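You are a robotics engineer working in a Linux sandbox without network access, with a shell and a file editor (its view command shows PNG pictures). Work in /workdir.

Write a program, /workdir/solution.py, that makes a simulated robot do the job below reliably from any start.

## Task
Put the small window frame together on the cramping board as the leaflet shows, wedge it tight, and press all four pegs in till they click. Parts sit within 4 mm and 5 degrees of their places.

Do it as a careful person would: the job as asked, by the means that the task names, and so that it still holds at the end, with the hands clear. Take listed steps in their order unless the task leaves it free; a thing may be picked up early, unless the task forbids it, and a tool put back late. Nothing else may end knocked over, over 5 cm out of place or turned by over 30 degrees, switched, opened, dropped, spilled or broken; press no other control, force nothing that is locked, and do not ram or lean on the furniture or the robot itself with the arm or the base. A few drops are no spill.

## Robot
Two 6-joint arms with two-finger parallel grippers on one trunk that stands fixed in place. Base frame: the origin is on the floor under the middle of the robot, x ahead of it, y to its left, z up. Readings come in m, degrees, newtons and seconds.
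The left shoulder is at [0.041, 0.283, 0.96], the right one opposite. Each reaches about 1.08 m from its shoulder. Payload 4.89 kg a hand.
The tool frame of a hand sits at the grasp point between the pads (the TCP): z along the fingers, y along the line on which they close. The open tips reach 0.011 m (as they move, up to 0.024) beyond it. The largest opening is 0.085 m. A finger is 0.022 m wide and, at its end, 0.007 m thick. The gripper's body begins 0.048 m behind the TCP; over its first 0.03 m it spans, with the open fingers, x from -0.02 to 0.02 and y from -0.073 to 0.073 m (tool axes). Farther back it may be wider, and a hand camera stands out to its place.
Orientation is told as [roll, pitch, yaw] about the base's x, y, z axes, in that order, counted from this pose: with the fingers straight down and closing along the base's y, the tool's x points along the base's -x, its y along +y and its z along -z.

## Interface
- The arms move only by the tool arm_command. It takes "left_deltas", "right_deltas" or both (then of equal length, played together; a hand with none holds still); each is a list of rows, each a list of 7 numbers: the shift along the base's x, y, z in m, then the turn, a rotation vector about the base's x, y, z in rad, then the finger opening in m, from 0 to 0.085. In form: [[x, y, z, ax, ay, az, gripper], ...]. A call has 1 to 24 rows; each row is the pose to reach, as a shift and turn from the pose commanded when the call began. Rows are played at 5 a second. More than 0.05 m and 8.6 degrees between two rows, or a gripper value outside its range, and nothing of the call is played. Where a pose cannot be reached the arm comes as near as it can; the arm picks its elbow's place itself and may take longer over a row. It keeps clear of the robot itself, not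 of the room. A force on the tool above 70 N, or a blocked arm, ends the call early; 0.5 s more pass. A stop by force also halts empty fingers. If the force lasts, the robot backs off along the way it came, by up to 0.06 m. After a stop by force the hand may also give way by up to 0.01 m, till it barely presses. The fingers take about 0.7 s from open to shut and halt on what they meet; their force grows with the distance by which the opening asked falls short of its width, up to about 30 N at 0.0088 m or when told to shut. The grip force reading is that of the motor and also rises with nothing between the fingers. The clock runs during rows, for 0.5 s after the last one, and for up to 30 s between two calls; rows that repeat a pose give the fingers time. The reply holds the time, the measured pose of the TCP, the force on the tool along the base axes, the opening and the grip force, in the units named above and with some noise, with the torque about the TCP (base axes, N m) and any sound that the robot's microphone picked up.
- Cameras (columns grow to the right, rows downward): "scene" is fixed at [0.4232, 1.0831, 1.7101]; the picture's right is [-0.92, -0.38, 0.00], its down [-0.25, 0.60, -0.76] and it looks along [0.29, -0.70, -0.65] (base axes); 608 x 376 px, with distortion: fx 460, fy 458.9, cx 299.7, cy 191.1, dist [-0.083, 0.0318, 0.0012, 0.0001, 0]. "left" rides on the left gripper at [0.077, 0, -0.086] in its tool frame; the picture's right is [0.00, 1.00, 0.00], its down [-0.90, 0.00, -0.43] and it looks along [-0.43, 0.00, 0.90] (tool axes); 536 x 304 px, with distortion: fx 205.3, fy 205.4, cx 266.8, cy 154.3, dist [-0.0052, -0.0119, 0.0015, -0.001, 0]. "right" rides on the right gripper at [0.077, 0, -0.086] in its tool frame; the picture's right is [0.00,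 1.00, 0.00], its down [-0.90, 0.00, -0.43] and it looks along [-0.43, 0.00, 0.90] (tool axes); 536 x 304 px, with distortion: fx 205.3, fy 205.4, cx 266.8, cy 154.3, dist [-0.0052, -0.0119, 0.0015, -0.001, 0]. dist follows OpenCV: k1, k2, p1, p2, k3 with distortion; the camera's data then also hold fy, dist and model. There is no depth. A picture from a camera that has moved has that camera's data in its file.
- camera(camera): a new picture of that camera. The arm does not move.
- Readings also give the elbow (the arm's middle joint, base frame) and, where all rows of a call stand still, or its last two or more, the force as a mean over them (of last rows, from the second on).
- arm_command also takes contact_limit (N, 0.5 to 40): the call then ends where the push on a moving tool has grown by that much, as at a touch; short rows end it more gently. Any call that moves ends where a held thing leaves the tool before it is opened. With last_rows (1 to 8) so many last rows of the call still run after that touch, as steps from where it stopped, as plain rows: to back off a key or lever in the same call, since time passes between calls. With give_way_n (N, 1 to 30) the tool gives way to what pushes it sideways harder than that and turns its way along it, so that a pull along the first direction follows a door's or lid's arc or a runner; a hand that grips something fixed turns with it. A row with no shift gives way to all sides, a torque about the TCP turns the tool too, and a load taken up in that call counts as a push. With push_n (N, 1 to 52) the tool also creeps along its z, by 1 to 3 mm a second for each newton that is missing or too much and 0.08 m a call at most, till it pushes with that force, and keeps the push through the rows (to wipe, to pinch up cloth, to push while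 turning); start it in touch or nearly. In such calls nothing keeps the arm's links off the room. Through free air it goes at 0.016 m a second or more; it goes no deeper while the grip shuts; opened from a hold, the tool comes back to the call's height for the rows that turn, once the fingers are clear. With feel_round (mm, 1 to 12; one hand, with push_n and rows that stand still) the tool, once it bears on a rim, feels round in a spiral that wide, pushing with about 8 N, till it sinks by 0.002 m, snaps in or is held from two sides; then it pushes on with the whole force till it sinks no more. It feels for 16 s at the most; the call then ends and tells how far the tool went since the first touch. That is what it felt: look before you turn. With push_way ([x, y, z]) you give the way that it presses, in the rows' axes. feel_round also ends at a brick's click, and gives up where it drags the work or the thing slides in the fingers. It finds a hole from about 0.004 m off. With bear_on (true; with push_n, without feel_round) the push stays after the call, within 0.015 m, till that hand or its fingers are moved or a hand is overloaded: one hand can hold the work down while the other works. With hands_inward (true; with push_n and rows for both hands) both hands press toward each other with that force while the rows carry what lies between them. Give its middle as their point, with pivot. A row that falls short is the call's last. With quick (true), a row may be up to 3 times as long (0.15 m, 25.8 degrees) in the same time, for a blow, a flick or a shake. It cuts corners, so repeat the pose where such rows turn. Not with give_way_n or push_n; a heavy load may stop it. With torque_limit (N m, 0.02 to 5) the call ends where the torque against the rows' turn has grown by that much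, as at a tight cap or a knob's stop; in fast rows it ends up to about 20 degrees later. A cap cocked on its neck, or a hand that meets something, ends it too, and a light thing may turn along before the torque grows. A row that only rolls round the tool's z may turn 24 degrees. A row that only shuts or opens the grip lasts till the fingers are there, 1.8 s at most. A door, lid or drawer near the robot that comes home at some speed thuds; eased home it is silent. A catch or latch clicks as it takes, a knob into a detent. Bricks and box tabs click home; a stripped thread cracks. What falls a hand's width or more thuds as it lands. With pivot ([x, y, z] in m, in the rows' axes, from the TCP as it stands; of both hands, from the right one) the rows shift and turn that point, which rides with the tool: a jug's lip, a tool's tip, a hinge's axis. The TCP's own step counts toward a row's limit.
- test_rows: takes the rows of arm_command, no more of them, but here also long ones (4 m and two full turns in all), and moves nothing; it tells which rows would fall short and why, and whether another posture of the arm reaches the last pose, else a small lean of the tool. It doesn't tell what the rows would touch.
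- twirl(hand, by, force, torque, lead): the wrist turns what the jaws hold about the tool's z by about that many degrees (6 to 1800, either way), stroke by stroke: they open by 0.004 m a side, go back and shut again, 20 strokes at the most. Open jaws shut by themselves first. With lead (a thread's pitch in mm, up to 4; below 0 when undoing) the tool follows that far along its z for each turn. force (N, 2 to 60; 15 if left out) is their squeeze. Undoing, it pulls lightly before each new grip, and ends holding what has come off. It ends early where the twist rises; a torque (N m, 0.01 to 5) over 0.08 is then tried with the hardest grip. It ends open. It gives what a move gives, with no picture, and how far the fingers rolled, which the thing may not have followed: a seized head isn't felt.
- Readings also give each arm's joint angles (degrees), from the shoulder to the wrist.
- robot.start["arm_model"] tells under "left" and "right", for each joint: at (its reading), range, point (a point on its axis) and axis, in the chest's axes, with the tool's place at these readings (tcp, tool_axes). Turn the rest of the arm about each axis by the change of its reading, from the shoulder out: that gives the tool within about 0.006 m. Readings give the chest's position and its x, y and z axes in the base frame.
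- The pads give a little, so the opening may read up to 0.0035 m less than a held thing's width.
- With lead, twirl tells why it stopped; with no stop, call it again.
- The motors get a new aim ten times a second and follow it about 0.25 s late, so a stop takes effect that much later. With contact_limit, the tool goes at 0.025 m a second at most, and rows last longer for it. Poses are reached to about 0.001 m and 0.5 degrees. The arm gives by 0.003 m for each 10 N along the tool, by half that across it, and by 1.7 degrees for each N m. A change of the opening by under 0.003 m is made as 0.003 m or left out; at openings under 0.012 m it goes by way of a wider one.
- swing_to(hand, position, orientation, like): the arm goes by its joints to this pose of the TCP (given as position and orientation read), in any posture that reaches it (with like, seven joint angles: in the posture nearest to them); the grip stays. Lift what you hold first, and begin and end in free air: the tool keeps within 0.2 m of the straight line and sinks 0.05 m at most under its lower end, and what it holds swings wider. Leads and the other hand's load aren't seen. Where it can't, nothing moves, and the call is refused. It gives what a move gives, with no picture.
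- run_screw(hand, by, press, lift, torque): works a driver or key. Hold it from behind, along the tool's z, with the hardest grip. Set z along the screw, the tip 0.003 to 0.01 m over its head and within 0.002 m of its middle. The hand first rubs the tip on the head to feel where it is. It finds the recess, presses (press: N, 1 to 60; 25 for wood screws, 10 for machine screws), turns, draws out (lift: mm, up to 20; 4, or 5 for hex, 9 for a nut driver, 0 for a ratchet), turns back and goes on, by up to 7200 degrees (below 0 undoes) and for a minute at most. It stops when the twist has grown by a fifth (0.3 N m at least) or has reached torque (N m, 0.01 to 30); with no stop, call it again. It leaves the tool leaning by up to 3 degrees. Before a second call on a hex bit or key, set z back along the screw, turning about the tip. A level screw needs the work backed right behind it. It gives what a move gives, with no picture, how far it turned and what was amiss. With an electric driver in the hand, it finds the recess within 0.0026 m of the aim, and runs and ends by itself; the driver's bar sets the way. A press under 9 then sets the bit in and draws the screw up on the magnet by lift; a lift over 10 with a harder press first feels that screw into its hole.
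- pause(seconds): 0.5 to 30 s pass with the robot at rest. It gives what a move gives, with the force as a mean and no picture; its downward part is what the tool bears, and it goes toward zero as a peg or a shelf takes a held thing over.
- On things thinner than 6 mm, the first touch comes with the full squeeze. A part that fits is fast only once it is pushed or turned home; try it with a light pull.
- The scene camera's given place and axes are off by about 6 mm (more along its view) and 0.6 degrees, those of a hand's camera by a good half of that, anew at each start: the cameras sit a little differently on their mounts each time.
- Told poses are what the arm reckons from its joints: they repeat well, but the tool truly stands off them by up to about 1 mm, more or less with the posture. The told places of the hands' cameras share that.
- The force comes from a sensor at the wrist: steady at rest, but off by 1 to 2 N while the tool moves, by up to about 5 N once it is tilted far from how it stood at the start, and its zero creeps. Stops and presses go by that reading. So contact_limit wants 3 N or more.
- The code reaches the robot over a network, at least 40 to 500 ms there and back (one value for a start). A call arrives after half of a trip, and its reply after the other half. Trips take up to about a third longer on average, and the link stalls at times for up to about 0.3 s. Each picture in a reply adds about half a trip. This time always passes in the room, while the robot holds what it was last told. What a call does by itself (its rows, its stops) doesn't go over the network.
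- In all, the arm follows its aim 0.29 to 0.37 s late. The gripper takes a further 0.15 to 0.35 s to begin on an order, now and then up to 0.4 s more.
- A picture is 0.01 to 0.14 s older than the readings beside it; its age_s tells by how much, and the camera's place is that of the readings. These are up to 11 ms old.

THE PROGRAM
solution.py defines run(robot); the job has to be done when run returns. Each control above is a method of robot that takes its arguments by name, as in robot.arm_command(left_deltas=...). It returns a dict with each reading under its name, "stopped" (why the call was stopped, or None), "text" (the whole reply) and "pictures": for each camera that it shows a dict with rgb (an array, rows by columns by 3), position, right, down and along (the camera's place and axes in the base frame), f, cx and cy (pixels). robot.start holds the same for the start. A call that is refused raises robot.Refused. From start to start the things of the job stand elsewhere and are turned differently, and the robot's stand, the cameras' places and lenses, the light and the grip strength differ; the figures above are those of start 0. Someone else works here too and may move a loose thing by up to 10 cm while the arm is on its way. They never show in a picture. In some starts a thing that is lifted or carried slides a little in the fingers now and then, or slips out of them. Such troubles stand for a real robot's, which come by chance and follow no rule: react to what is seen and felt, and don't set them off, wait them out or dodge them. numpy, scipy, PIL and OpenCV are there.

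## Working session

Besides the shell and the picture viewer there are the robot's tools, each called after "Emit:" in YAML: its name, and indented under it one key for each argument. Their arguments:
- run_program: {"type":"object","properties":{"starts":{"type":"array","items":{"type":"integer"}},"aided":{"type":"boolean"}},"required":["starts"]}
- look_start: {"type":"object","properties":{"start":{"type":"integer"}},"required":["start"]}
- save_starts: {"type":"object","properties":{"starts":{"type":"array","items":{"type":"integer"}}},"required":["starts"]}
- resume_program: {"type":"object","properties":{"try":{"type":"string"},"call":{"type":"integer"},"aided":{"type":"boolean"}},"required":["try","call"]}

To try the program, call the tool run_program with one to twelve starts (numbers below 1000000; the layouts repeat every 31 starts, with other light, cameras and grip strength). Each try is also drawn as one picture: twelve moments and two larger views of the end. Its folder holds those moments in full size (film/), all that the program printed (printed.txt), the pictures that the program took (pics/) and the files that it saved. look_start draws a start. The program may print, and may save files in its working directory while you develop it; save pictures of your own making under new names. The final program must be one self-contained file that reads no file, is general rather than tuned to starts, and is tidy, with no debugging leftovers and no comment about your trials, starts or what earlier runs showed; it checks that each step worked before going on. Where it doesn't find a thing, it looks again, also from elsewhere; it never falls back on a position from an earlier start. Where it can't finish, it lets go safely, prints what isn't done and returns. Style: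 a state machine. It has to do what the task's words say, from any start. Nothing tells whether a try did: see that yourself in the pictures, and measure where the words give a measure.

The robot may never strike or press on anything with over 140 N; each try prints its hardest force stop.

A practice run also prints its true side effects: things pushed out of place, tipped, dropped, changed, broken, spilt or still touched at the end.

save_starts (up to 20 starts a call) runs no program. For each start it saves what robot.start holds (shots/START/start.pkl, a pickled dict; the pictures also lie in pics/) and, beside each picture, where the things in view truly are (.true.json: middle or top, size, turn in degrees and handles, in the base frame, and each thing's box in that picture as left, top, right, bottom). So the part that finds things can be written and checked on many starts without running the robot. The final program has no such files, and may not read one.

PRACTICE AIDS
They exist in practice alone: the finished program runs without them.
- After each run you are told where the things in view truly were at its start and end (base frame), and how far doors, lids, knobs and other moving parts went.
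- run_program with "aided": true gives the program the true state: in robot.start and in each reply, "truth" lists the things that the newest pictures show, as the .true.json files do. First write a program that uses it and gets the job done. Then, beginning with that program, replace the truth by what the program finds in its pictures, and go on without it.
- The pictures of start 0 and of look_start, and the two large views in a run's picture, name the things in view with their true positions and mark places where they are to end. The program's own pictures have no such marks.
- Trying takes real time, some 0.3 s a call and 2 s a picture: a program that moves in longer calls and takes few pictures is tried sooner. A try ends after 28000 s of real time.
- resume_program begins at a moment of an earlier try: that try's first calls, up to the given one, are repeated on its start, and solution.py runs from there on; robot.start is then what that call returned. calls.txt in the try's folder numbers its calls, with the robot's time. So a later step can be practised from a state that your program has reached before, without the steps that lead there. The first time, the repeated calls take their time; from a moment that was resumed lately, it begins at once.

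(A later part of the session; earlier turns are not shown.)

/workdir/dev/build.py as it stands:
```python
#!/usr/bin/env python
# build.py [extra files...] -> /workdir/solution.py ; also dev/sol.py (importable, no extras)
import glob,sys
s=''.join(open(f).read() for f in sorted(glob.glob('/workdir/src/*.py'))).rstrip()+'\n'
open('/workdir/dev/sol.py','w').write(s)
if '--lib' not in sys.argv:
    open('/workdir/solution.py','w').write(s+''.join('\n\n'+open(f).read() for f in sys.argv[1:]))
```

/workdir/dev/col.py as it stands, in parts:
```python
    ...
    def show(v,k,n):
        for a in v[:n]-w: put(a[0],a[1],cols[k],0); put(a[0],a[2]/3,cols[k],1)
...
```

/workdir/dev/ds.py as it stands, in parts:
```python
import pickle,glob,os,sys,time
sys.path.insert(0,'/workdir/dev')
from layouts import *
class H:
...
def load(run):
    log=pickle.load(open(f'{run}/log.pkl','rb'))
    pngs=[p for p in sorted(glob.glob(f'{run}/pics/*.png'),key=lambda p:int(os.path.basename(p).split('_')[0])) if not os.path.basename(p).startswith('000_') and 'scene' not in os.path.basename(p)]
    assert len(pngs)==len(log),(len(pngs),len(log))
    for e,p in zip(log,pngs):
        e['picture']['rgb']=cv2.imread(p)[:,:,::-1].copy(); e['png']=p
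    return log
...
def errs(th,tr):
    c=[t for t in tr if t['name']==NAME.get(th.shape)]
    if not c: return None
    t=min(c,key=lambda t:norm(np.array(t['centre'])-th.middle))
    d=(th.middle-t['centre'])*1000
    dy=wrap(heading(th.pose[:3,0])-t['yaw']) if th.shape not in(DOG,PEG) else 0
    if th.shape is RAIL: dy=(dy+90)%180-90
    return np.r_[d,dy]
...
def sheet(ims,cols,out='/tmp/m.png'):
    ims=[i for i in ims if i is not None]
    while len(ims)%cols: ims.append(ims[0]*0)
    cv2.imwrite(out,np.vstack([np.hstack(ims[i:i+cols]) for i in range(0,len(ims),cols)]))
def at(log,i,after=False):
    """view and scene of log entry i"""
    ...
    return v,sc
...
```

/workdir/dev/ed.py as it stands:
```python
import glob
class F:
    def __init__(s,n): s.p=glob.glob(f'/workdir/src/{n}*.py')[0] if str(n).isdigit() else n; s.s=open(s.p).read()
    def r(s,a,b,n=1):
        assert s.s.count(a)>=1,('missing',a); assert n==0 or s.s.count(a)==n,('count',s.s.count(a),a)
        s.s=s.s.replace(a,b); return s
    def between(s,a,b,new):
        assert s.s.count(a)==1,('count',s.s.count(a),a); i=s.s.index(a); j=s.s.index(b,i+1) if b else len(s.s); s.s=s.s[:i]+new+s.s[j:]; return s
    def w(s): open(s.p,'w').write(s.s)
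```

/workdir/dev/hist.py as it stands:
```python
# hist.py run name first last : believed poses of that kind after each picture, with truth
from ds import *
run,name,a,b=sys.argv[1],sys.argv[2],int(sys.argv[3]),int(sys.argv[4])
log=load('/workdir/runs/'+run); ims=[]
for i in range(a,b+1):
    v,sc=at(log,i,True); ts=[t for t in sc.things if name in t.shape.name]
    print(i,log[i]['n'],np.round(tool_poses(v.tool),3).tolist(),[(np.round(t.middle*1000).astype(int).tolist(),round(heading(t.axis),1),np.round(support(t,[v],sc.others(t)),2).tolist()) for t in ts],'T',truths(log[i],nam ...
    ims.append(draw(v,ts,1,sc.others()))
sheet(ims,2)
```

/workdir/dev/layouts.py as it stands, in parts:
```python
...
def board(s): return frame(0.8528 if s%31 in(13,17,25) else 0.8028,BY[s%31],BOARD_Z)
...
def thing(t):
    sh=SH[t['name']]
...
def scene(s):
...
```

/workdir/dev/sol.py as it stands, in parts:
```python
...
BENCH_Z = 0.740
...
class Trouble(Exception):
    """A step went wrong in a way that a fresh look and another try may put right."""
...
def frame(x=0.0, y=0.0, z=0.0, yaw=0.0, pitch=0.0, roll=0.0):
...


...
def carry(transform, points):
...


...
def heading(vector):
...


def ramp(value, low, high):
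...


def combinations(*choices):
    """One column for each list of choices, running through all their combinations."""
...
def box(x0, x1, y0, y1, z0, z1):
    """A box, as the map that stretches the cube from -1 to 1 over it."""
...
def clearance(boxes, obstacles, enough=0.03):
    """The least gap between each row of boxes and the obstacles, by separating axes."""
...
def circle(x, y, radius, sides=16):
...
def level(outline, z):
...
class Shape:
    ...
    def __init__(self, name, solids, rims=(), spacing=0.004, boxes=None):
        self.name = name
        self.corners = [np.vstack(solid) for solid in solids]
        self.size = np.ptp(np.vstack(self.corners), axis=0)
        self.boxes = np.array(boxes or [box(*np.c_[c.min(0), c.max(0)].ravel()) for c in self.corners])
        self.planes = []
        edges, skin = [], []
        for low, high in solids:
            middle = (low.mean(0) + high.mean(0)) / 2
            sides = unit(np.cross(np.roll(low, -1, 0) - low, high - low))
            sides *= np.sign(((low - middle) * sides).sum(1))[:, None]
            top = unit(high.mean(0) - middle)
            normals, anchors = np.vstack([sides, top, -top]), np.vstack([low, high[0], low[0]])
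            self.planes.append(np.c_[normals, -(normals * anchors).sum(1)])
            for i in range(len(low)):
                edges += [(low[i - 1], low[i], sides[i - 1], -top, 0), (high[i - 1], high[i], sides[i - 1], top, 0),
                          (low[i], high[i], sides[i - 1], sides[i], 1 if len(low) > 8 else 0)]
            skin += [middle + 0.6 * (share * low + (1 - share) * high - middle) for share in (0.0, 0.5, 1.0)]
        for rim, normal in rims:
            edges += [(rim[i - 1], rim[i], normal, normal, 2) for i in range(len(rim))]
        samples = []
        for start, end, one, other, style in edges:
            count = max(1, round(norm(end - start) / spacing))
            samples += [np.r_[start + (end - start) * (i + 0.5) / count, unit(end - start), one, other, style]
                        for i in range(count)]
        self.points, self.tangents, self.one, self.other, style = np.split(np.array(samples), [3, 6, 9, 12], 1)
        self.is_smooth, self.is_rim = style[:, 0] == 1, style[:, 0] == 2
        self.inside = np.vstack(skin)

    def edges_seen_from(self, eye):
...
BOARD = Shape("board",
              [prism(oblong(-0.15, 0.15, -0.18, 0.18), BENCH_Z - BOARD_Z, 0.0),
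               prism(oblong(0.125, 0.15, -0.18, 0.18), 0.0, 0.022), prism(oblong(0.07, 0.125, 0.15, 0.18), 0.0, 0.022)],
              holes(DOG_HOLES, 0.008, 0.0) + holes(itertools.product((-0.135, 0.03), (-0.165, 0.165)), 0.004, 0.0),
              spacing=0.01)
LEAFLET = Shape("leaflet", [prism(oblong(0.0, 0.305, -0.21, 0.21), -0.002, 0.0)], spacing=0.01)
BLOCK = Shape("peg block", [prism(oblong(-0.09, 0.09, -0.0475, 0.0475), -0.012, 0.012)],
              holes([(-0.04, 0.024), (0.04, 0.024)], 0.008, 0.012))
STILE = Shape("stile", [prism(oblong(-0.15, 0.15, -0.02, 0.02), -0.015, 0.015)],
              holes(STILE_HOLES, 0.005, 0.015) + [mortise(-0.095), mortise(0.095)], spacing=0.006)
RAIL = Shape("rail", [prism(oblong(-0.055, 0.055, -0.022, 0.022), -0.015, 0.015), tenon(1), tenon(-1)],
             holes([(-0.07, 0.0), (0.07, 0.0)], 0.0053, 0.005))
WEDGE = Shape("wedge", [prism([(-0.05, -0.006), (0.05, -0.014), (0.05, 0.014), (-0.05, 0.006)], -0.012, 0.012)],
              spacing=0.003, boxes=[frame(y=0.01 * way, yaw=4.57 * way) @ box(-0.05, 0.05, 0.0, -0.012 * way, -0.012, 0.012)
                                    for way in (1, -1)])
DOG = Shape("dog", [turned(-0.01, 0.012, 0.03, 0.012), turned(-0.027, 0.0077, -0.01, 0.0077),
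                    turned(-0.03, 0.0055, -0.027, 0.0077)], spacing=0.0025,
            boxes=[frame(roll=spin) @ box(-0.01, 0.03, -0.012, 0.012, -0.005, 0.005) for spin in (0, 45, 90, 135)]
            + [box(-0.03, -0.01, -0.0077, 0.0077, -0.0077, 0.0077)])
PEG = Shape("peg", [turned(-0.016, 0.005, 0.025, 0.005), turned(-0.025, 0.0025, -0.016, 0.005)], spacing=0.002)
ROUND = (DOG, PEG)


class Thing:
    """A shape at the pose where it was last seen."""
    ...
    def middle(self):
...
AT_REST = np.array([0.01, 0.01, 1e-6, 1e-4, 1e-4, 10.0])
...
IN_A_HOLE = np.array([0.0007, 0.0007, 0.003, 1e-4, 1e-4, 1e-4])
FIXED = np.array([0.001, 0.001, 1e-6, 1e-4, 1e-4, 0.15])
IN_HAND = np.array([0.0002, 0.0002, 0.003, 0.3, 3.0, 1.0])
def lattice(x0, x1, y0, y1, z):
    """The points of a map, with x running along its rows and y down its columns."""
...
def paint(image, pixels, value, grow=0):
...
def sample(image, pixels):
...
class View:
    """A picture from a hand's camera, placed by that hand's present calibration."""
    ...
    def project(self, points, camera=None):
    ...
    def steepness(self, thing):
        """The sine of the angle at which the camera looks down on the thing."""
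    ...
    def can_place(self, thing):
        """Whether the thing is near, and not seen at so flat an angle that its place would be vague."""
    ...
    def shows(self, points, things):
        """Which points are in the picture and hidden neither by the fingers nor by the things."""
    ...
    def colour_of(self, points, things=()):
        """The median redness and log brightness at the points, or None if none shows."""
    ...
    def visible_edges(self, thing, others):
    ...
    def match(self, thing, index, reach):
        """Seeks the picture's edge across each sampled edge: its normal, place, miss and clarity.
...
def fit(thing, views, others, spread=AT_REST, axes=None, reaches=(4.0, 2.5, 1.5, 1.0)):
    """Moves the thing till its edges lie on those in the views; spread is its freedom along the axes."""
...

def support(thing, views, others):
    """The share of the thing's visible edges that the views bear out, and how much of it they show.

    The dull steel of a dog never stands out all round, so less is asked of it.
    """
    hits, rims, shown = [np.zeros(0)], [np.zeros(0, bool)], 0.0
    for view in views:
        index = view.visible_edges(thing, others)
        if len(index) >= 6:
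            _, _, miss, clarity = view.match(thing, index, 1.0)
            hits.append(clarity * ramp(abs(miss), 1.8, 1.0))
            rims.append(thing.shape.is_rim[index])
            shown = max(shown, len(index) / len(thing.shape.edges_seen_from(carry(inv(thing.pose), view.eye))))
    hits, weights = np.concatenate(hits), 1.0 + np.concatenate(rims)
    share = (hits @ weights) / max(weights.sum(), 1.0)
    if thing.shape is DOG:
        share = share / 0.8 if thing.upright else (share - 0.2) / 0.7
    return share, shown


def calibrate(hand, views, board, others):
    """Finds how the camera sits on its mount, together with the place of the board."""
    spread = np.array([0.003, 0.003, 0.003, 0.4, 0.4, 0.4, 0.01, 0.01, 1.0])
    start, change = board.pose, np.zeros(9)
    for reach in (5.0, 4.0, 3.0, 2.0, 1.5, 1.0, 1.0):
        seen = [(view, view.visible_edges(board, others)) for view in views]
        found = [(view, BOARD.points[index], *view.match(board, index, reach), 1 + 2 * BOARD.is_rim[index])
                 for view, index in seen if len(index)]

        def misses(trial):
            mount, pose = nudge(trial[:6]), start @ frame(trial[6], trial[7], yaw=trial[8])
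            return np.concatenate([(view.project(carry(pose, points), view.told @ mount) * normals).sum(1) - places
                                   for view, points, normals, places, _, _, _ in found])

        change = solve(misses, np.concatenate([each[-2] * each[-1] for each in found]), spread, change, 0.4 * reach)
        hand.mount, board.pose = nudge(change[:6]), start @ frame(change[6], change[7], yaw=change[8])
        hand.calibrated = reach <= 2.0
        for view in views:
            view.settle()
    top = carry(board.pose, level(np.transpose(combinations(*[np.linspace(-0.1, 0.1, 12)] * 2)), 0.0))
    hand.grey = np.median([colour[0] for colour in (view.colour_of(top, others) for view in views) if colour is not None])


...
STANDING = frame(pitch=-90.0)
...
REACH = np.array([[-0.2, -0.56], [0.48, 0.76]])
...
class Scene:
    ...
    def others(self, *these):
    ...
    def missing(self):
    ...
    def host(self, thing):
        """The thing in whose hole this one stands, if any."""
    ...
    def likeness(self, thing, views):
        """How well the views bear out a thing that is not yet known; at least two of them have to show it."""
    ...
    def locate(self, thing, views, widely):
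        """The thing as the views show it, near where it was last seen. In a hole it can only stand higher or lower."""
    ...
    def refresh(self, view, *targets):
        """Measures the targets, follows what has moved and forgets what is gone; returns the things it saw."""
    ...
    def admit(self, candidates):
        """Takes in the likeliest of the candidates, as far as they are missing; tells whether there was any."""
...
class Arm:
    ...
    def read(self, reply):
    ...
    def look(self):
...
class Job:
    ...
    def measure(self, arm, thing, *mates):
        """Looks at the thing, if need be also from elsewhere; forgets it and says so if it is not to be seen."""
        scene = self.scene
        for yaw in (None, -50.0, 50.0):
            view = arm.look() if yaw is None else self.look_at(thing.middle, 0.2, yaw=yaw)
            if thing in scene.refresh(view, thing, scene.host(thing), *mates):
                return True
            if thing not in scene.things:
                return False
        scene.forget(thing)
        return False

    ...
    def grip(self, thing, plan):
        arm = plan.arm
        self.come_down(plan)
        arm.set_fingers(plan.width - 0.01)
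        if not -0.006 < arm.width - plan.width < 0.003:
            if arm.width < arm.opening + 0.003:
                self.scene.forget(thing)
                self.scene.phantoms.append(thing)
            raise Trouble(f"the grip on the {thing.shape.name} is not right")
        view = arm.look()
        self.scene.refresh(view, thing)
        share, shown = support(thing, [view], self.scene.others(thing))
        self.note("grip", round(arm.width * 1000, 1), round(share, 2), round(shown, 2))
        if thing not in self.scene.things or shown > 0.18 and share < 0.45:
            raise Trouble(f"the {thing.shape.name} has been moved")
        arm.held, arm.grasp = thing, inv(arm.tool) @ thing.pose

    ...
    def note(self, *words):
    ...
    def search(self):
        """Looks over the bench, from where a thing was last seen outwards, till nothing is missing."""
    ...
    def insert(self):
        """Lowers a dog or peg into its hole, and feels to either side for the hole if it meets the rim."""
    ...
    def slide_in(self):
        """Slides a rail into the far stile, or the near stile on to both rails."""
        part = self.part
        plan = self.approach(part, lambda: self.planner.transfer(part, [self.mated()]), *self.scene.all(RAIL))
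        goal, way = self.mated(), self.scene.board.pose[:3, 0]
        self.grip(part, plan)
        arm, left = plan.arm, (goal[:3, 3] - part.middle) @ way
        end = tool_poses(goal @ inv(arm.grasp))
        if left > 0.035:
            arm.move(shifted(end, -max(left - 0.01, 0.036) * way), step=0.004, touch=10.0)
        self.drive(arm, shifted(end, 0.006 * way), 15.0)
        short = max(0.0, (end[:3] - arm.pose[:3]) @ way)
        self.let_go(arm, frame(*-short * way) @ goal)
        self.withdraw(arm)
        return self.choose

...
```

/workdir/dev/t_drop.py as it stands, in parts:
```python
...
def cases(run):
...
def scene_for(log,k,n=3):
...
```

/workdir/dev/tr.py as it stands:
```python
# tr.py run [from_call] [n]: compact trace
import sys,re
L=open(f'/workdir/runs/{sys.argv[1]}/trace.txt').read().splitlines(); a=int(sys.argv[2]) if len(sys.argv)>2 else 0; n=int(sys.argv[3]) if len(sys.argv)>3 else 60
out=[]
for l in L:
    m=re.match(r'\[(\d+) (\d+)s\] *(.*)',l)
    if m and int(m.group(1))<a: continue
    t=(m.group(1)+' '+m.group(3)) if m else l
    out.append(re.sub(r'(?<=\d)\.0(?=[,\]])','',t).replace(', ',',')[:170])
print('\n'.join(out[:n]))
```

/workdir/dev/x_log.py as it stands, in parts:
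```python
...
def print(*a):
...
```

```bash
cd /workdir && cat > /tmp/e.py <<'EOF'
import sys; sys.path.insert(0,'/workdir/dev')
from ed import F
F(20).r('''        self.is_smooth, self.is_rim = style[:, 0] == 1, style[:, 0] == 2
''','''        self.is_smooth, self.is_rim = style[:, 0] == 1, style[:, 0] == 2
        self.is_crosswise = self.is_rim | (abs(self.tangents[:, 0]) < 0.9)
''').r('ROUND = (DOG, PEG)\n','ROUND, LONG = (DOG, PEG), (STILE, RAIL, WEDGE, BLOCK)\n').w()
F(40).between('def support(thing, views, others):','def calibrate(','''def support(thing, views, others):
    """The share of the thing's visible edges that the views bear out, and how much of it they show.

    The sides of a long thing still match when it has slid along, so its ends and holes have to match
    as well. The dull steel of a dog never stands out all round, so less is asked of it.
    """
    shape, hits, edges, shown = thing.shape, [np.zeros(0)], [np.zeros(0, int)], 0.0
    for view in views:
        index = view.visible_edges(thing, others)
        if len(index) >= 6:
            _, _, miss, clarity = view.match(thing, index, 1.0)
            hits.append(clarity * ramp(abs(miss), 1.8, 1.0))
            edges.append(index)
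            shown = max(shown, len(index) / len(shape.edges_seen_from(carry(inv(thing.pose), view.eye))))
    hits, edges = np.concatenate(hits), np.concatenate(edges)
    weights, crosswise = 1.0 + shape.is_rim[edges], shape.is_crosswise[edges]
    share = (hits @ weights) / max(weights.sum(), 1.0)
    if shape in LONG and crosswise.sum() >= 8:
        share = min(share, hits[crosswise].mean() + 0.17)
    if shape is DOG:
        share = share / 0.8 if thing.upright else (share - 0.2) / 0.7
    return share, shown


''').w()
F(80).between('''        view = arm.look()
        self.scene.refresh(view, thing)
        share, shown = support(thing''','        arm.held, arm.grasp = thing','''        view, seen, others = arm.look(), Thing(thing.shape, thing.pose), self.scene.others(thing)
        fit(seen, [view], others, IN_THE_JAWS, reaches=(5.0, 3.0, 2.0, 1.0))
        share, shown = support(seen, [view], others)
        self.note("grip", round(arm.width * 1000, 1), round(share, 2), round(shown, 2), np.round((seen.middle - thing.middle) * 1000, 1))
        if shown > 0.12 and view.can_place(thing):
            if share < 0.4:
                raise Trouble(f"the {thing.shape.name} has been moved")
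            thing.pose = seen.pose
''').r('''        if left > 0.035:
''','''        if left > 0.026:
''').w()
F(40).r('''FIXED = np''','''IN_THE_JAWS = np.array([0.002, 0.002, 1e-6, 1e-4, 1e-4, 1.0])
FIXED = np''').w()
EOF
python /tmp/e.py && python dev/build.py --lib; cd dev; export OMP_NUM_THREADS=1; cat > t_grip.py <<'EOF'
from ds import *
import re
rows=[]
for run in sorted(glob.glob('/workdir/runs/020_*')+glob.glob('/workdir/runs/018_start1[0-5]')):
    log=load(run); ns={int(l[1:].split()[0]) for l in open(run+'/trace.txt') if re.search(r'\]    grip ',l)}
    for i,e in enumerate(log):
        if e['n'] in ns:
            v,sc=at(log,i); th=min(sc.things[1:],key=lambda t:clearance(t.boxes,[v.tool@box(-.001,.001,-.001,.001,0,.012)])+.01*norm(t.middle-v.tool[:3,3])); oth=sc.others(th)
            s=Thing(th.shape,th.pose); fit(s,[v],oth,IN_THE_JAWS,reaches=(5.,3.,2.,1.)); sh=support(s,[v],oth)
            a,b=errs(th,e['truth']),errs(s,e['truth'])
            if a is None: continue
            off=lambda t:(inv(v.tool)@t.pose)[1,3]*1000
            rows.append((th.shape.name+('^' if th.upright else ''),norm(a[:2]),norm(b[:2]),*sh,v.can_place(th),off(th),off(s)))
            if (sh[0]<.55 and sh[1]>.12 and v.can_place(th)) or norm(b[:2])>max(3,norm(a[:2])+1): print(run[-11:],i,th.shape.name,np.round(a,1),np.round(b,1),np.round(sh,2))
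for k in sorted({r[0] for r in rows}):
    g=np.array([r[1:] for r in rows if r[0]==k],float)
    print(k,len(g),'before',np.round(np.percentile(g[:,0],[50,95]),1),'after',np.round(np.percentile(g[:,1],[50,95]),1),'share',np.round(np.percentile(g[:,2],[0,5,50]),2),'shown',np.round(np.percentile(g[:,3],[0,50]),2),'off-centre rms',np.round(np.sqrt((g[:,5:7]**2).mean(0)),2))
EOF
python t_grip.py
```

```text
018_start12 64 dog [-1.5  0.2  0.   0. ] [-0.8  0.   0.   0. ] [0.37 0.19]
020_start50 87 peg [ 0.   0.4 -1.5  0. ] [ 1.2  2.9 -1.5  0. ] [0.2  0.21]
020_start50 99 peg [-0.6 -0.3 -1.1  0. ] [ 1.   2.1 -1.1  0. ] [0.19 0.24]
020_start54 89 peg [-0.3 -0.5 -2.   0. ] [ 1.3 -2.5 -2.   0. ] [0.17 0.19]
020_start58 40 stile [-81.  -20.8   0.    0.5] [-81.  -20.8   0.   -0.4] [0.19 0.26]
020_start58 46 stile [-86.2 -22.1   0.   -0.4] [-86.  -22.    0.   -0.5] [0.18 0.29]
020_start58 52 stile [-97.5 -25.1   0.   -0.6] [-98.4 -25.7   0.   -0.4] [0.19 0.26]
020_start58 58 stile [-104.6  -26.4    0.    -0.5] [-102.9  -26.3    0.    -0.4] [0.21 0.3 ]
020_start59 18 stile [-57.9   1.8   0.    0.3] [-58.1   1.9   0.   -0.3] [0.46 0.4 ]
dog 6 before [1.2 1.8] after [1.5 2.3] share [0.79 0.81 0.93] shown [0.24 0.62] off-centre rms [0.28 0.8 ]
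dog^ 32 before [0.7 1.8] after [0.9 1.6] share [0.37 0.67 0.91] shown [0.1  0.38] off-centre rms [0.6  0.54]
peg^ 50 before [0.7 1.3] after [1.2 2.7] share [0.17 0.28 0.57] shown [0.06 0.08] off-centre rms [0.43 0.99]
rail 73 before [0.8 1.4] after [0.8 1.5] share [0.81 0.84 0.92] shown [0.4  0.46] off-centre rms [0.45 0.7 ]
stile 74 before [ 1.  75.7] after [ 1.3 75.7] share [0.18 0.37 0.96] shown [0.16 0.25] off-centre rms [0.73 0.92]
wedge 27 before [1.  1.8] after [1.  1.9] share [0.91 0.92 0.98] shown [0.39 0.54] off-centre rms [0.73 0.82]
```

```bash
cd /workdir && cat > /tmp/e.py <<'EOF'
import sys; sys.path.insert(0,'/workdir/dev')
from ed import F
F(80).between('''        view, seen, others = arm.look(), Thing''','        arm.held, arm.grasp = thing','''        if thing.shape in LONG:
            view, seen, others = arm.look(), Thing(thing.shape, thing.pose), self.scene.others(thing)
            fit(seen, [view], others, IN_THE_JAWS, reaches=(5.0, 3.0, 2.0, 1.0))
            share, shown = support(seen, [view], others)
            self.note("grip", round(arm.width * 1000, 1), round(share, 2), round(shown, 2), np.round((seen.middle - thing.middle) * 1000, 1))
            if shown > 0.12 and view.can_place(thing):
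                if share < 0.5:
                    raise Trouble(f"the {thing.shape.name} has been moved")
                thing.pose = seen.pose
''').w()
EOF
python /tmp/e.py && python dev/build.py --lib; python dev/tr.py 020_start60 222 14; cd dev; export OMP_NUM_THREADS=1; python hist.py 020_start60 dog 56 61 | cut -c1-300
```

```text
225 bring left wedge pic 56
227 plan left transfer 0.2 [0.765,0.536,0.769,64.532,0,0] [0.702,0.076,0.791,69.806,0,-0]
232 grip 23.5 0.96 0.64
232 put_down left wedge pic 58
236 lost dog [0.706,-0.015,0.77] (0.31,0.36) pic 58
236 steady 1.04 1.04 [0,0,0] [-0,-0,-0]
238 down -0.2
243 search left wedge pic 60
249 recall dog [0.706,-0.015,0.77] 0.0 False
249 found dog [0.707,-0.015,0.772] [-0,0,1] 0.9 pic 62
249 drive_wedge left wedge [-22.7,-69,-0] 15.6 pic 63
251 push left [0.678,0.022,0.793,332.235,5,0] [0.718,0.097,0.793,332.235,5,0]
256 drive False [0.1,0.6,-0.3] [-0.4,-0.5,1]
257 wedge left True (0.97,0.7) 1.1
56 227 [0.766, 0.534, 0.855, 65.116, -0.119, -0.265] [([707, 155, 769], np.float64(-154.2), [0.0, 0.0]), ([706, -15, 770], np.float64(-154.2), [0.0, 0.0])] T [([0.705, -0.015, 0.772], -56.0, 0), ([0.705, 0.155, 0.772], 83.0, 0)]
57 232 [0.764, 0.535, 0.769, 64.58, -0.053, -0.322] [([707, 155, 769], np.float64(-154.2), [0.0, 0.0]), ([706, -15, 770], np.float64(-154.2), [0.0, 0.0])] T [([0.705, -0.015, 0.772], -56.0, 0), ([0.705, 0.155, 0.772], 83.0, 0)]
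58 236 [0.702, 0.074, 0.809, 69.646, 0.004, -0.062] [([706, 155, 769], np.float64(168.1), [0.89, 0.06])] T [([0.705, -0.015, 0.772], -56.0, 0), ([0.705, 0.155, 0.772], 83.0, 0)]
59 243 [0.701, 0.074, 0.87, 69.16, -0.201, -0.525] [([707, 155, 769], np.float64(-174.4), [0.86, 0.38])] T [([0.705, -0.015, 0.772], -56.0, 0), ([0.705, 0.155, 0.772], 83.0, 0)]
60 245 [0.715, -0.039, 0.88, -74.952, -0.074, -0.276] [([707, 155, 769], np.float64(-160.6), [0.0, 0.0])] T [([0.705, -0.015, 0.772], -56.0, 0), ([0.705, 0.155, 0.772], 83.0, 0)]
61 247 [0.733, -0.014, 0.88, -0.117, -0.031, 0.069] [([707, 155, 769], np.float64(-149.3), [0.81, 0.37])] T [([0.705, -0.015, 0.772], -56.0, 0), ([0.705, 0.155, 0.772], 83.0, 0)]
```

View /tmp/m.png

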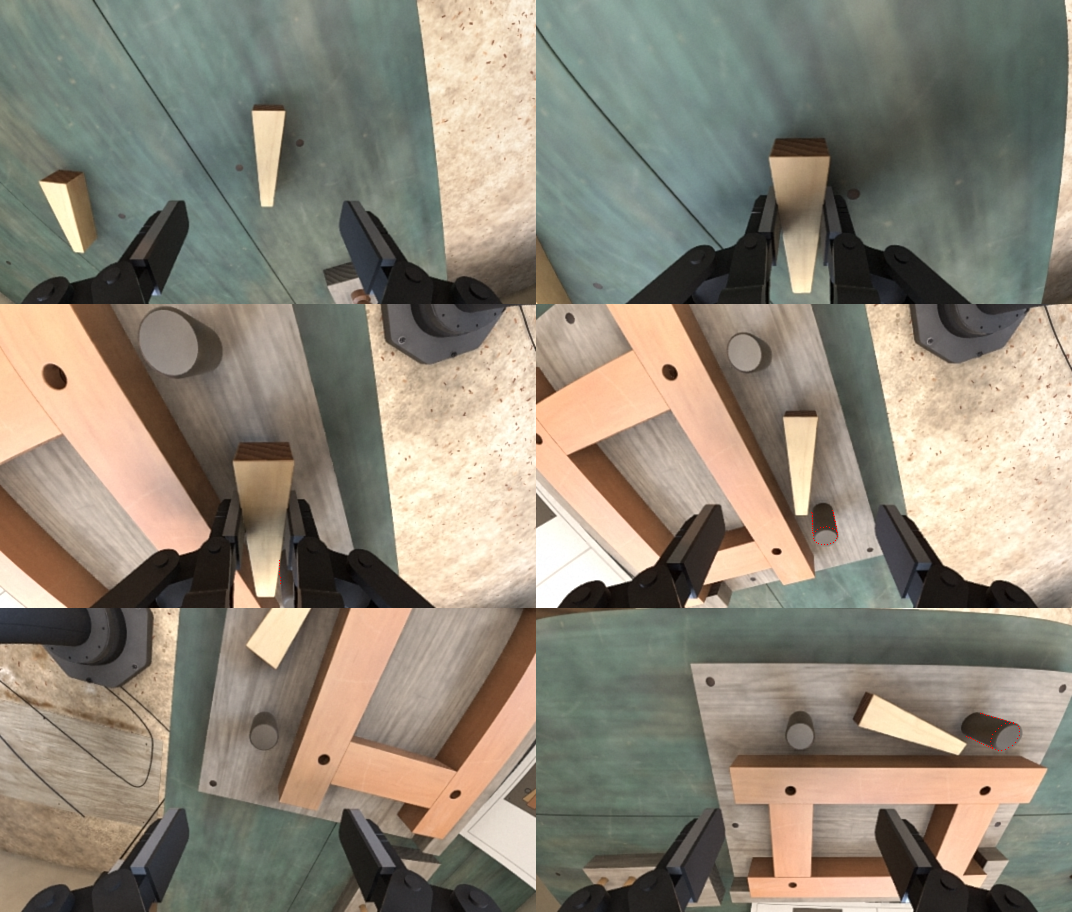

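```bash
cd /workdir && cat > /tmp/e.py <<'EOF'
import sys; sys.path.insert(0,'/workdir/dev')
from ed import F
F(50).between('    def locate(self, thing, views, widely):','    def refresh(','''    def locate(self, thing, views, widely=False):
        """The thing as the views show it, near where it was last seen."""
        others, spread, steps, trials = self.others(thing), AT_REST, [0.0], []
        if self.host(thing):
            spread = IN_A_HOLE + [0.0, 0.0, 0.003 * any(view.steepness(thing) < 0.92 for view in views), 0.0, 0.0, 0.0]
        elif widely and support(thing, views, others)[1] > 0.45:
            steps += [0.011, -0.011]
        for shift in itertools.product(steps, steps, [0.0]):
            trial = Thing(thing.shape, frame(*carry(frame(yaw=heading(thing.axis)), shift)) @ thing.pose)
            fit(trial, views, others, spread, reaches=(3.0, 2.0, 1.5, 1.0))
            trials.append((support(trial, views, others)[0] - any(shift) * (0.12 if thing.shape in ROUND else 0.04), trial))
        return max(trials, key=lambda each: each[0])[1]

''').r("@ STANDING), views, False)","@ STANDING), views)").w()
F(40).r('IN_A_HOLE = np.array([0.0007, 0.0007, 0.003,','IN_A_HOLE = np.array([0.0005, 0.0005, 1e-6,').w()
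EOF
python /tmp/e.py && python dev/build.py --lib; cd dev; export OMP_NUM_THREADS=1; cat > t_col.py <<'EOF'
from ds import *
import matplotlib; matplotlib.use('Agg'); import matplotlib.pyplot as plt
runs=sorted(glob.glob('/workdir/runs/020_*'))
fig,ax=plt.subplots(3,4,figsize=(16,10),sharex=True,sharey=True)
for a,run in zip(ax.ravel(),runs):
    log=load(run); D={}
    for i,e in enumerate(log):
        if not e.get('after') or i%3: continue
        v,sc=at(log,i,True); im=cv2.GaussianBlur(e['picture']['rgb'].astype(np.float32),(0,0),.7)+6
        C=np.dstack([np.log(im[...,0]/im[...,1]),np.log(im[...,1]/im[...,2])])
        top=carry(sc.board.pose,level(np.random.uniform(-.12,.12,(40,2)),0)); s=v.shows(top,sc.things)
        if s.any(): D.setdefault(('board',v.hand.name),[]).append(sample(C,v.project(top[s])[None])[0])
        for th in sc.things:
            if th.shape is LEAFLET or norm(th.middle-v.eye)>.3: continue
            P=carry(th.pose,th.shape.inside); s=v.shows(P,sc.others(th))
            if s.any(): D.setdefault((th.shape.name,v.hand.name),[]).append(sample(C,v.project(P[s])[None])[0])
    for (n,h),x in D.items():
        if ('board',h) not in D: continue
        x=np.vstack(x); x=x[np.random.permutation(len(x))[:150]]-np.median(np.vstack(D['board',h]),0)
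        a.plot(*x.T,'.',ms=2,color={'board':'grey','peg':'gold','stile':'red','rail':'orange','wedge':'green','dog':'k','peg block':'blue'}[n])
    a.set_xlim(-.2,.7); a.set_ylim(-.2,.8); a.grid()
plt.tight_layout(); plt.savefig('/tmp/m.png',dpi=80)
EOF
python t_col.py
```

```text
Traceback (most recent call last):
  File "/workdir/dev/t_col.py", line 2, in <module>
    import matplotlib; matplotlib.use('Agg'); import matplotlib.pyplot as plt
    ^^^^^^^^^^^^^^^^^
ModuleNotFoundError: No module named 'matplotlib'
```

View /tmp/m.png

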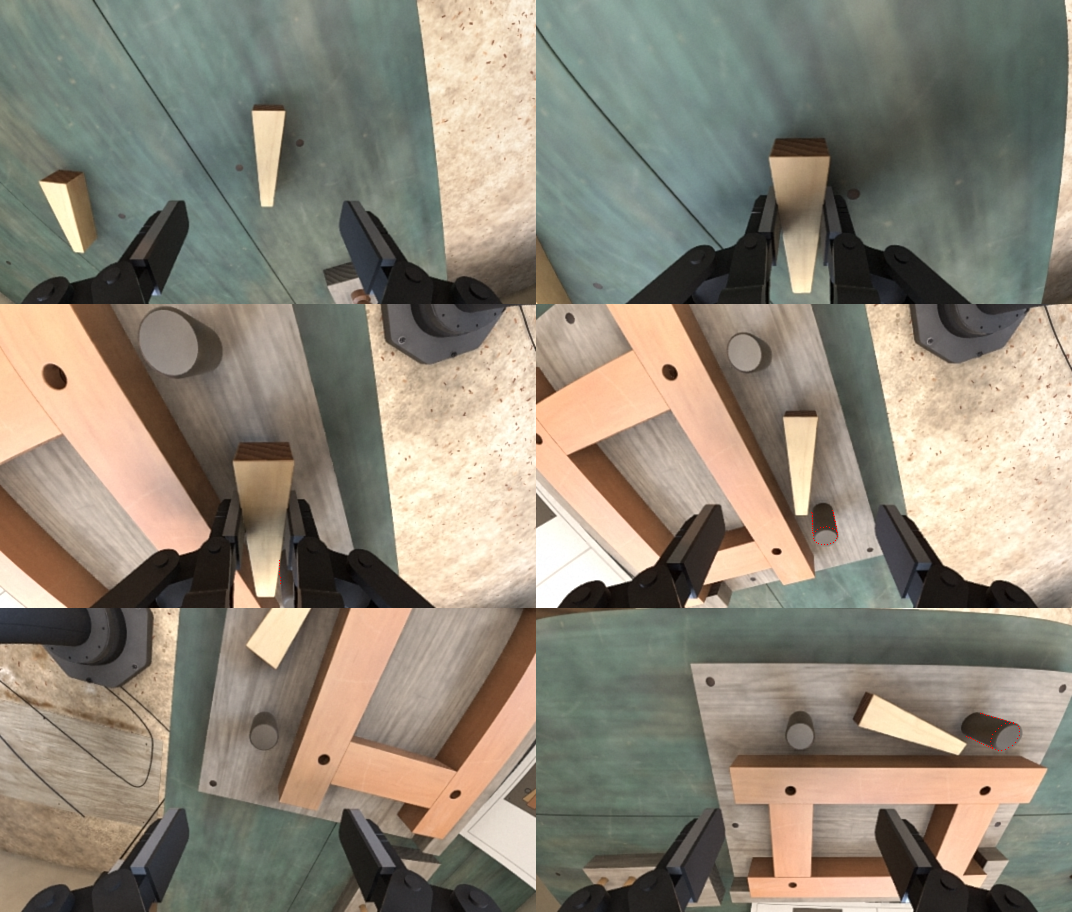

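```bash
cd /workdir/dev; export OMP_NUM_THREADS=1; python - <<'EOF'
s=open('t_col.py').read()
s=s.replace("import matplotlib; matplotlib.use('Agg'); import matplotlib.pyplot as plt\n","").replace("fig,ax=plt.subplots(3,4,figsize=(16,10),sharex=True,sharey=True)","ax=[np.full((300,270,3),255,np.uint8) for _ in runs]").replace("ax.ravel()","ax")
i=s.index("        a.plot(")
s=s[:i]+'''        for p in x: cv2.circle(a,(int((p[0]+.2)*300),int((.8-p[1])*300)),1,{'board':(128,128,128),'peg':(0,190,220),'stile':(0,0,255),'rail':(200,0,255),'wedge':(0,160,0),'dog':(0,0,0),'peg block':(255,0,0)}[n],-1)
    for g in np.arange(0,.8,.2): cv2.line(a,(int((g+.2)*300),0),(int((g+.2)*300),300),(200,200,200)); cv2.line(a,(0,int((.8-g)*300)),(300,int((.8-g)*300)),(200,200,200))
    a[:,-1]=a[-1]=0
sheet(ax,4)
'''
open('t_col.py','w').write(s)
EOF
python t_col.py && echo ok
```

```text
ok
```

View /tmp/m.png

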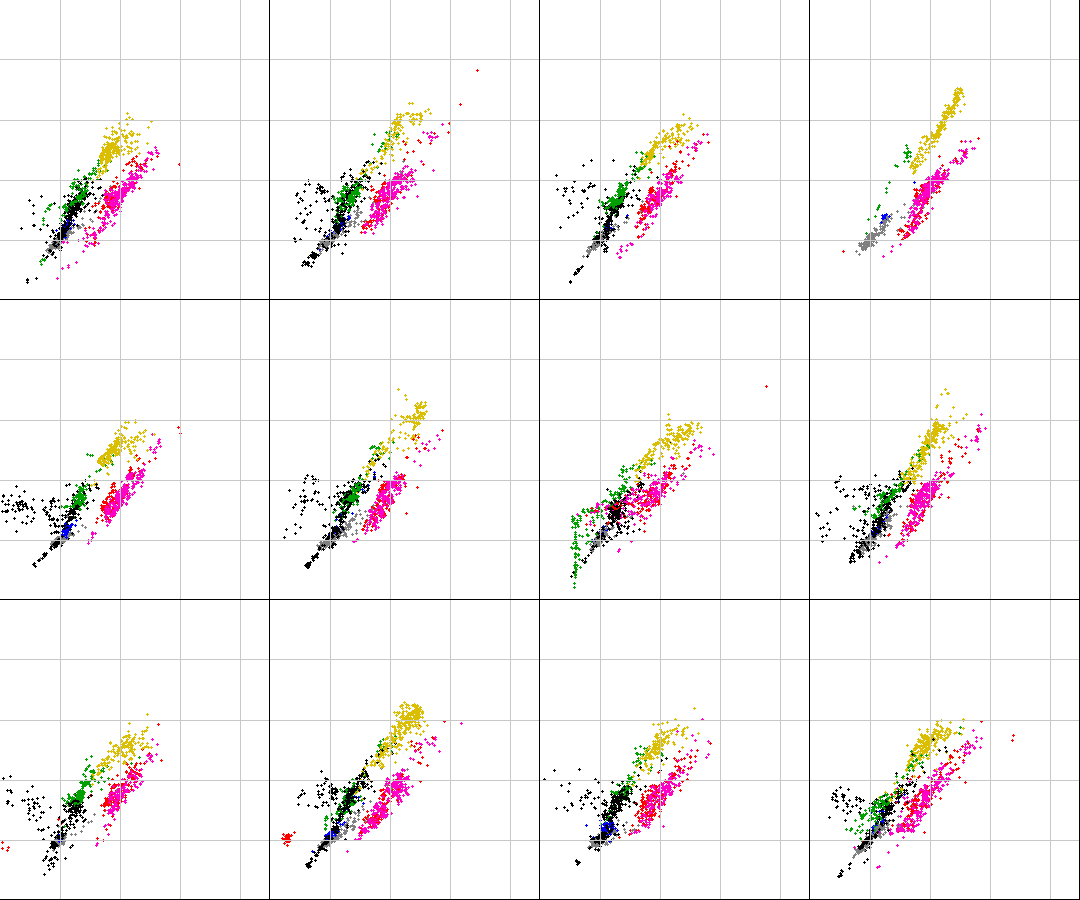

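```bash
cd /workdir && cat > /tmp/e.py <<'EOF'
import sys; sys.path.insert(0,'/workdir/dev')
from ed import F
F(40).r("cv2.merge([np.log(red / green), np.log(green)])","cv2.merge([np.log(red / green), np.log(green), np.log(green / blue)])"
).r('''        """The median redness and log brightness at the points, or None if none shows."""''','''        """The median redness, log brightness and yellowness at the points, or None if none shows."""'''
).r("sample(self.colour, pixels)[..., 0] - self.hand.grey]),","sample(self.colour, pixels)[..., 0] - self.hand.grey[0]]),"
).r('''    def level_map(self''','''    def peg_wood(self, points, things):
        """How much the picture has a peg's colour at each point, and whether it could show a new peg there."""
        red, _, yellow = cv2.split(self.colour - self.hand.grey)
        wood = ramp(yellow, 0.14, 0.24) * ramp(yellow - red, 0.0, 0.07) * ramp(red, 0.02, 0.08)
        free, pixels = self.free.copy(), self.project(points)
        for thing in things:
            if thing.shape in (PEG, WEDGE, LEAFLET):
                paint(free, self.project(thing.corners), 0, 2)
        return sample(wood * free, pixels), sample(free, pixels)

    def level_map(self'''
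).r("hand.grey = np.median([colour[0] for colour in (view.colour_of(top, others) for view in views) if colour is not None])",
    "hand.grey = np.median([colour for colour in (view.colour_of(top, others) for view in views) if colour is not None], 0)"
).r('''PROPPED = ''','''LOOSE = np.array([0.01, 0.01, 0.01, 15.0, 15.0, 15.0])
PROPPED = ''').w()
F(60).r("np.eye(4), False, 0.0","np.eye(4), False, np.zeros(3)").w()
F(50).r("redness = [colour[0] - grey for colour","redness = [colour[0] - grey[0] for colour"
).r('''    PEG: [(frame(z=0.005), np.arange(0, 180, 10))],
''',''
).r('''            while shape in self.missing() and self.admit(self.lying(shape, views, region, levels)):
''','''            while shape in self.missing() and self.admit(self.stray_pegs(views, region) if shape is PEG
                                                         else self.lying(shape, views, region, levels)):
''').r('''    def lying(self, shape''','''    def stray_pegs(self, views, region):
        """Pegs at any slant, wherever several views agree on their yellow wood, with their likeness."""
        layers = np.array([lattice(*region.T.ravel(), z) for z in np.arange(BENCH_Z + 0.003, 0.835, 0.003)])
        wood, seen = np.sum([view.peg_wood(np.vstack(layers), self.things) for view in views], 0)
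        weights = ((wood / np.maximum(seen, 2.0)) ** 4).reshape(layers.shape[:3])
        lumps, count = ndimage.label(weights > 0.25)
        masses = ndimage.sum(weights, lumps, np.arange(count) + 1)
        for lump in np.argsort(-masses)[:6]:
            points, mass = layers[lumps == lump + 1], weights[lumps == lump + 1]
            if masses[lump] > 30.0:
                axis = np.linalg.eigh(np.cov(points.T, aweights=mass))[1][:, -1]
                for way, slant in itertools.product((axis, -axis), (1.0, 0.0)):
                    thing = Thing(PEG, frame(*np.average(points, 0, mass), heading(way), -slant * np.degrees(np.arcsin(way[2]))))
                    fit(thing, views, self.others(), LOOSE, reaches=(6.0, 4.0, 2.5, 1.5, 1.0))
                    yield self.likeness(thing, views), thing

    def lying(self, shape''').w()
F(10).r("from scipy.optimize","from scipy import ndimage\nfrom scipy.optimize").w()
F('/workdir/dev/ds.py').r("h.grey=e['grey']; h.calibrated=True\n    v=View(h,e['picture'],e['tool'],e['opening'])","h.grey=e['grey'] if np.ndim(e['grey']) else grey_of(log,e['hand']); h.calibrated=True\n    v=View(h,e['picture'],e['tool'],e['opening'])").r("def at(log,i","""def grey_of(log,hand):
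    e0=log[0].setdefault('_g',{})
    if hand not in e0:
        k=next(i for i,e in enumerate(log) if e['things'] and len(e['things'])>3); b=Thing(BOARD,log[k]['things'][0][1]); cs=[]
        for e in [e for e in log[1:k] if e['hand']==hand][:4]:
            h=H(hand); v=View(h,e['picture'],e['tool'],e['opening']); cs.append(v.colour_of(carry(b.pose,level(np.transpose(combinations(*[np.linspace(-.1,.1,12)]*2)),0.))))
        e0[hand]=np.median([c for c in cs if c is not None],0)
    return e0[hand]
def at(log,i""").r("s.grey=0.0","s.grey=np.zeros(3)").w()
EOF
python /tmp/e.py && python dev/build.py --lib; cd dev; export OMP_NUM_THREADS=1; cat > t_peg.py <<'EOF'
from t_drop import *
for run in sys.argv[1:]:
    for log,k,line in cases(run):
        vs,sc,spot,lost=scene_for(log,k)
        if 'DROP peg' not in line and 'DROP' in line: continue
        if PEG not in sc.missing(): continue
        t=time.time(); c=sorted(sc.stray_pegs(vs,np.clip(spot[:2]+[[-.22],[.22]],*(REACH+sc.board.middle[:2]))),key=lambda e:-e[0])
        print(run[-11:],k,f'{time.time()-t:.0f}s','true',[(t['centre'],t['yaw'],t['tilt']) for t in lost if 'peg'==t['name'][-3:]],'\n     ',[(round(float(s),2),np.round(t.middle,3).tolist(),round(heading(t.axis)),round(np.degrees(np.arccos(t.axis[2])))) for s,t in c[:5]],flush=True)
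EOF
python t_peg.py ../runs/017_* ../runs/018_* 2>&1 | cut -c1-260
```

```text
018_start12 102 1s true [([0.895, -0.255, 0.787], 27.0, 0)] 
      [(0.89, [0.895, -0.255, 0.785], 58, 1), (0.71, [0.895, -0.255, 0.794], -117, 179), (0.0, [0.895, -0.254, 0.785], 97, 88), (0.0, [0.895, -0.254, 0.786], -82, 95)]
018_start12 114 1s true [([0.895, -0.255, 0.787], 27.0, 0), ([0.903, -0.175, 0.792], 15.0, 0)] 
      [(0.86, [0.902, -0.175, 0.791], 55, 3), (0.8, [0.895, -0.255, 0.785], -23, 1), (0.63, [0.895, -0.256, 0.792], 164, 179), (0.62, [0.902, -0.175, 0.8], -125, 177), (0.0, [0.896, -0.26, 0.791], 103, 97)]
018_start12 123 0s true [([0.796, -0.024, 0.782], -90.0, 46), ([0.895, -0.255, 0.787], 27.0, 0)] 
      [(0.72, [0.795, -0.025, 0.782], 104, 47), (0.48, [0.795, -0.024, 0.783], -76, 133), (0.0, [0.791, -0.019, 0.782], -61, 96), (0.0, [0.793, -0.025, 0.78], 122, 46)]
018_start14 115 0s true [([0.91, -0.008, 0.797], -36.0, 90)] 
      [(0.54, [0.909, -0.007, 0.799], -125, 93), (0.53, [0.908, -0.008, 0.799], 54, 89), (0.53, [0.909, -0.007, 0.799], -125, 93), (0.53, [0.908, -0.008, 0.799], 54, 89)]
/018_start8 116 1s true [([0.87, -0.125, 0.767], -28.0, 90)] 
      [(0.5, [0.87, -0.125, 0.764], -115, 63), (0.47, [0.867, -0.142, 0.753], 12, 161), (0.0, [0.859, -0.146, 0.77], 136, 64), (0.0, [0.87, -0.147, 0.761], -28, 108), (0.0, [0.711, -0.068, 0.788], 167, 134)]
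```

```bash
cd /workdir; ls; wc -l src/*.py
```

```text
dev
pics
runs
shots
solution.py
src
start0
v
  126 src/10_geometry.py
  151 src/20_shapes.py
   58 src/30_hand.py
  232 src/40_vision.py
  328 src/50_scene.py
  125 src/60_arm.py
  285 src/70_plan.py
  534 src/80_job.py
 1839 total
```

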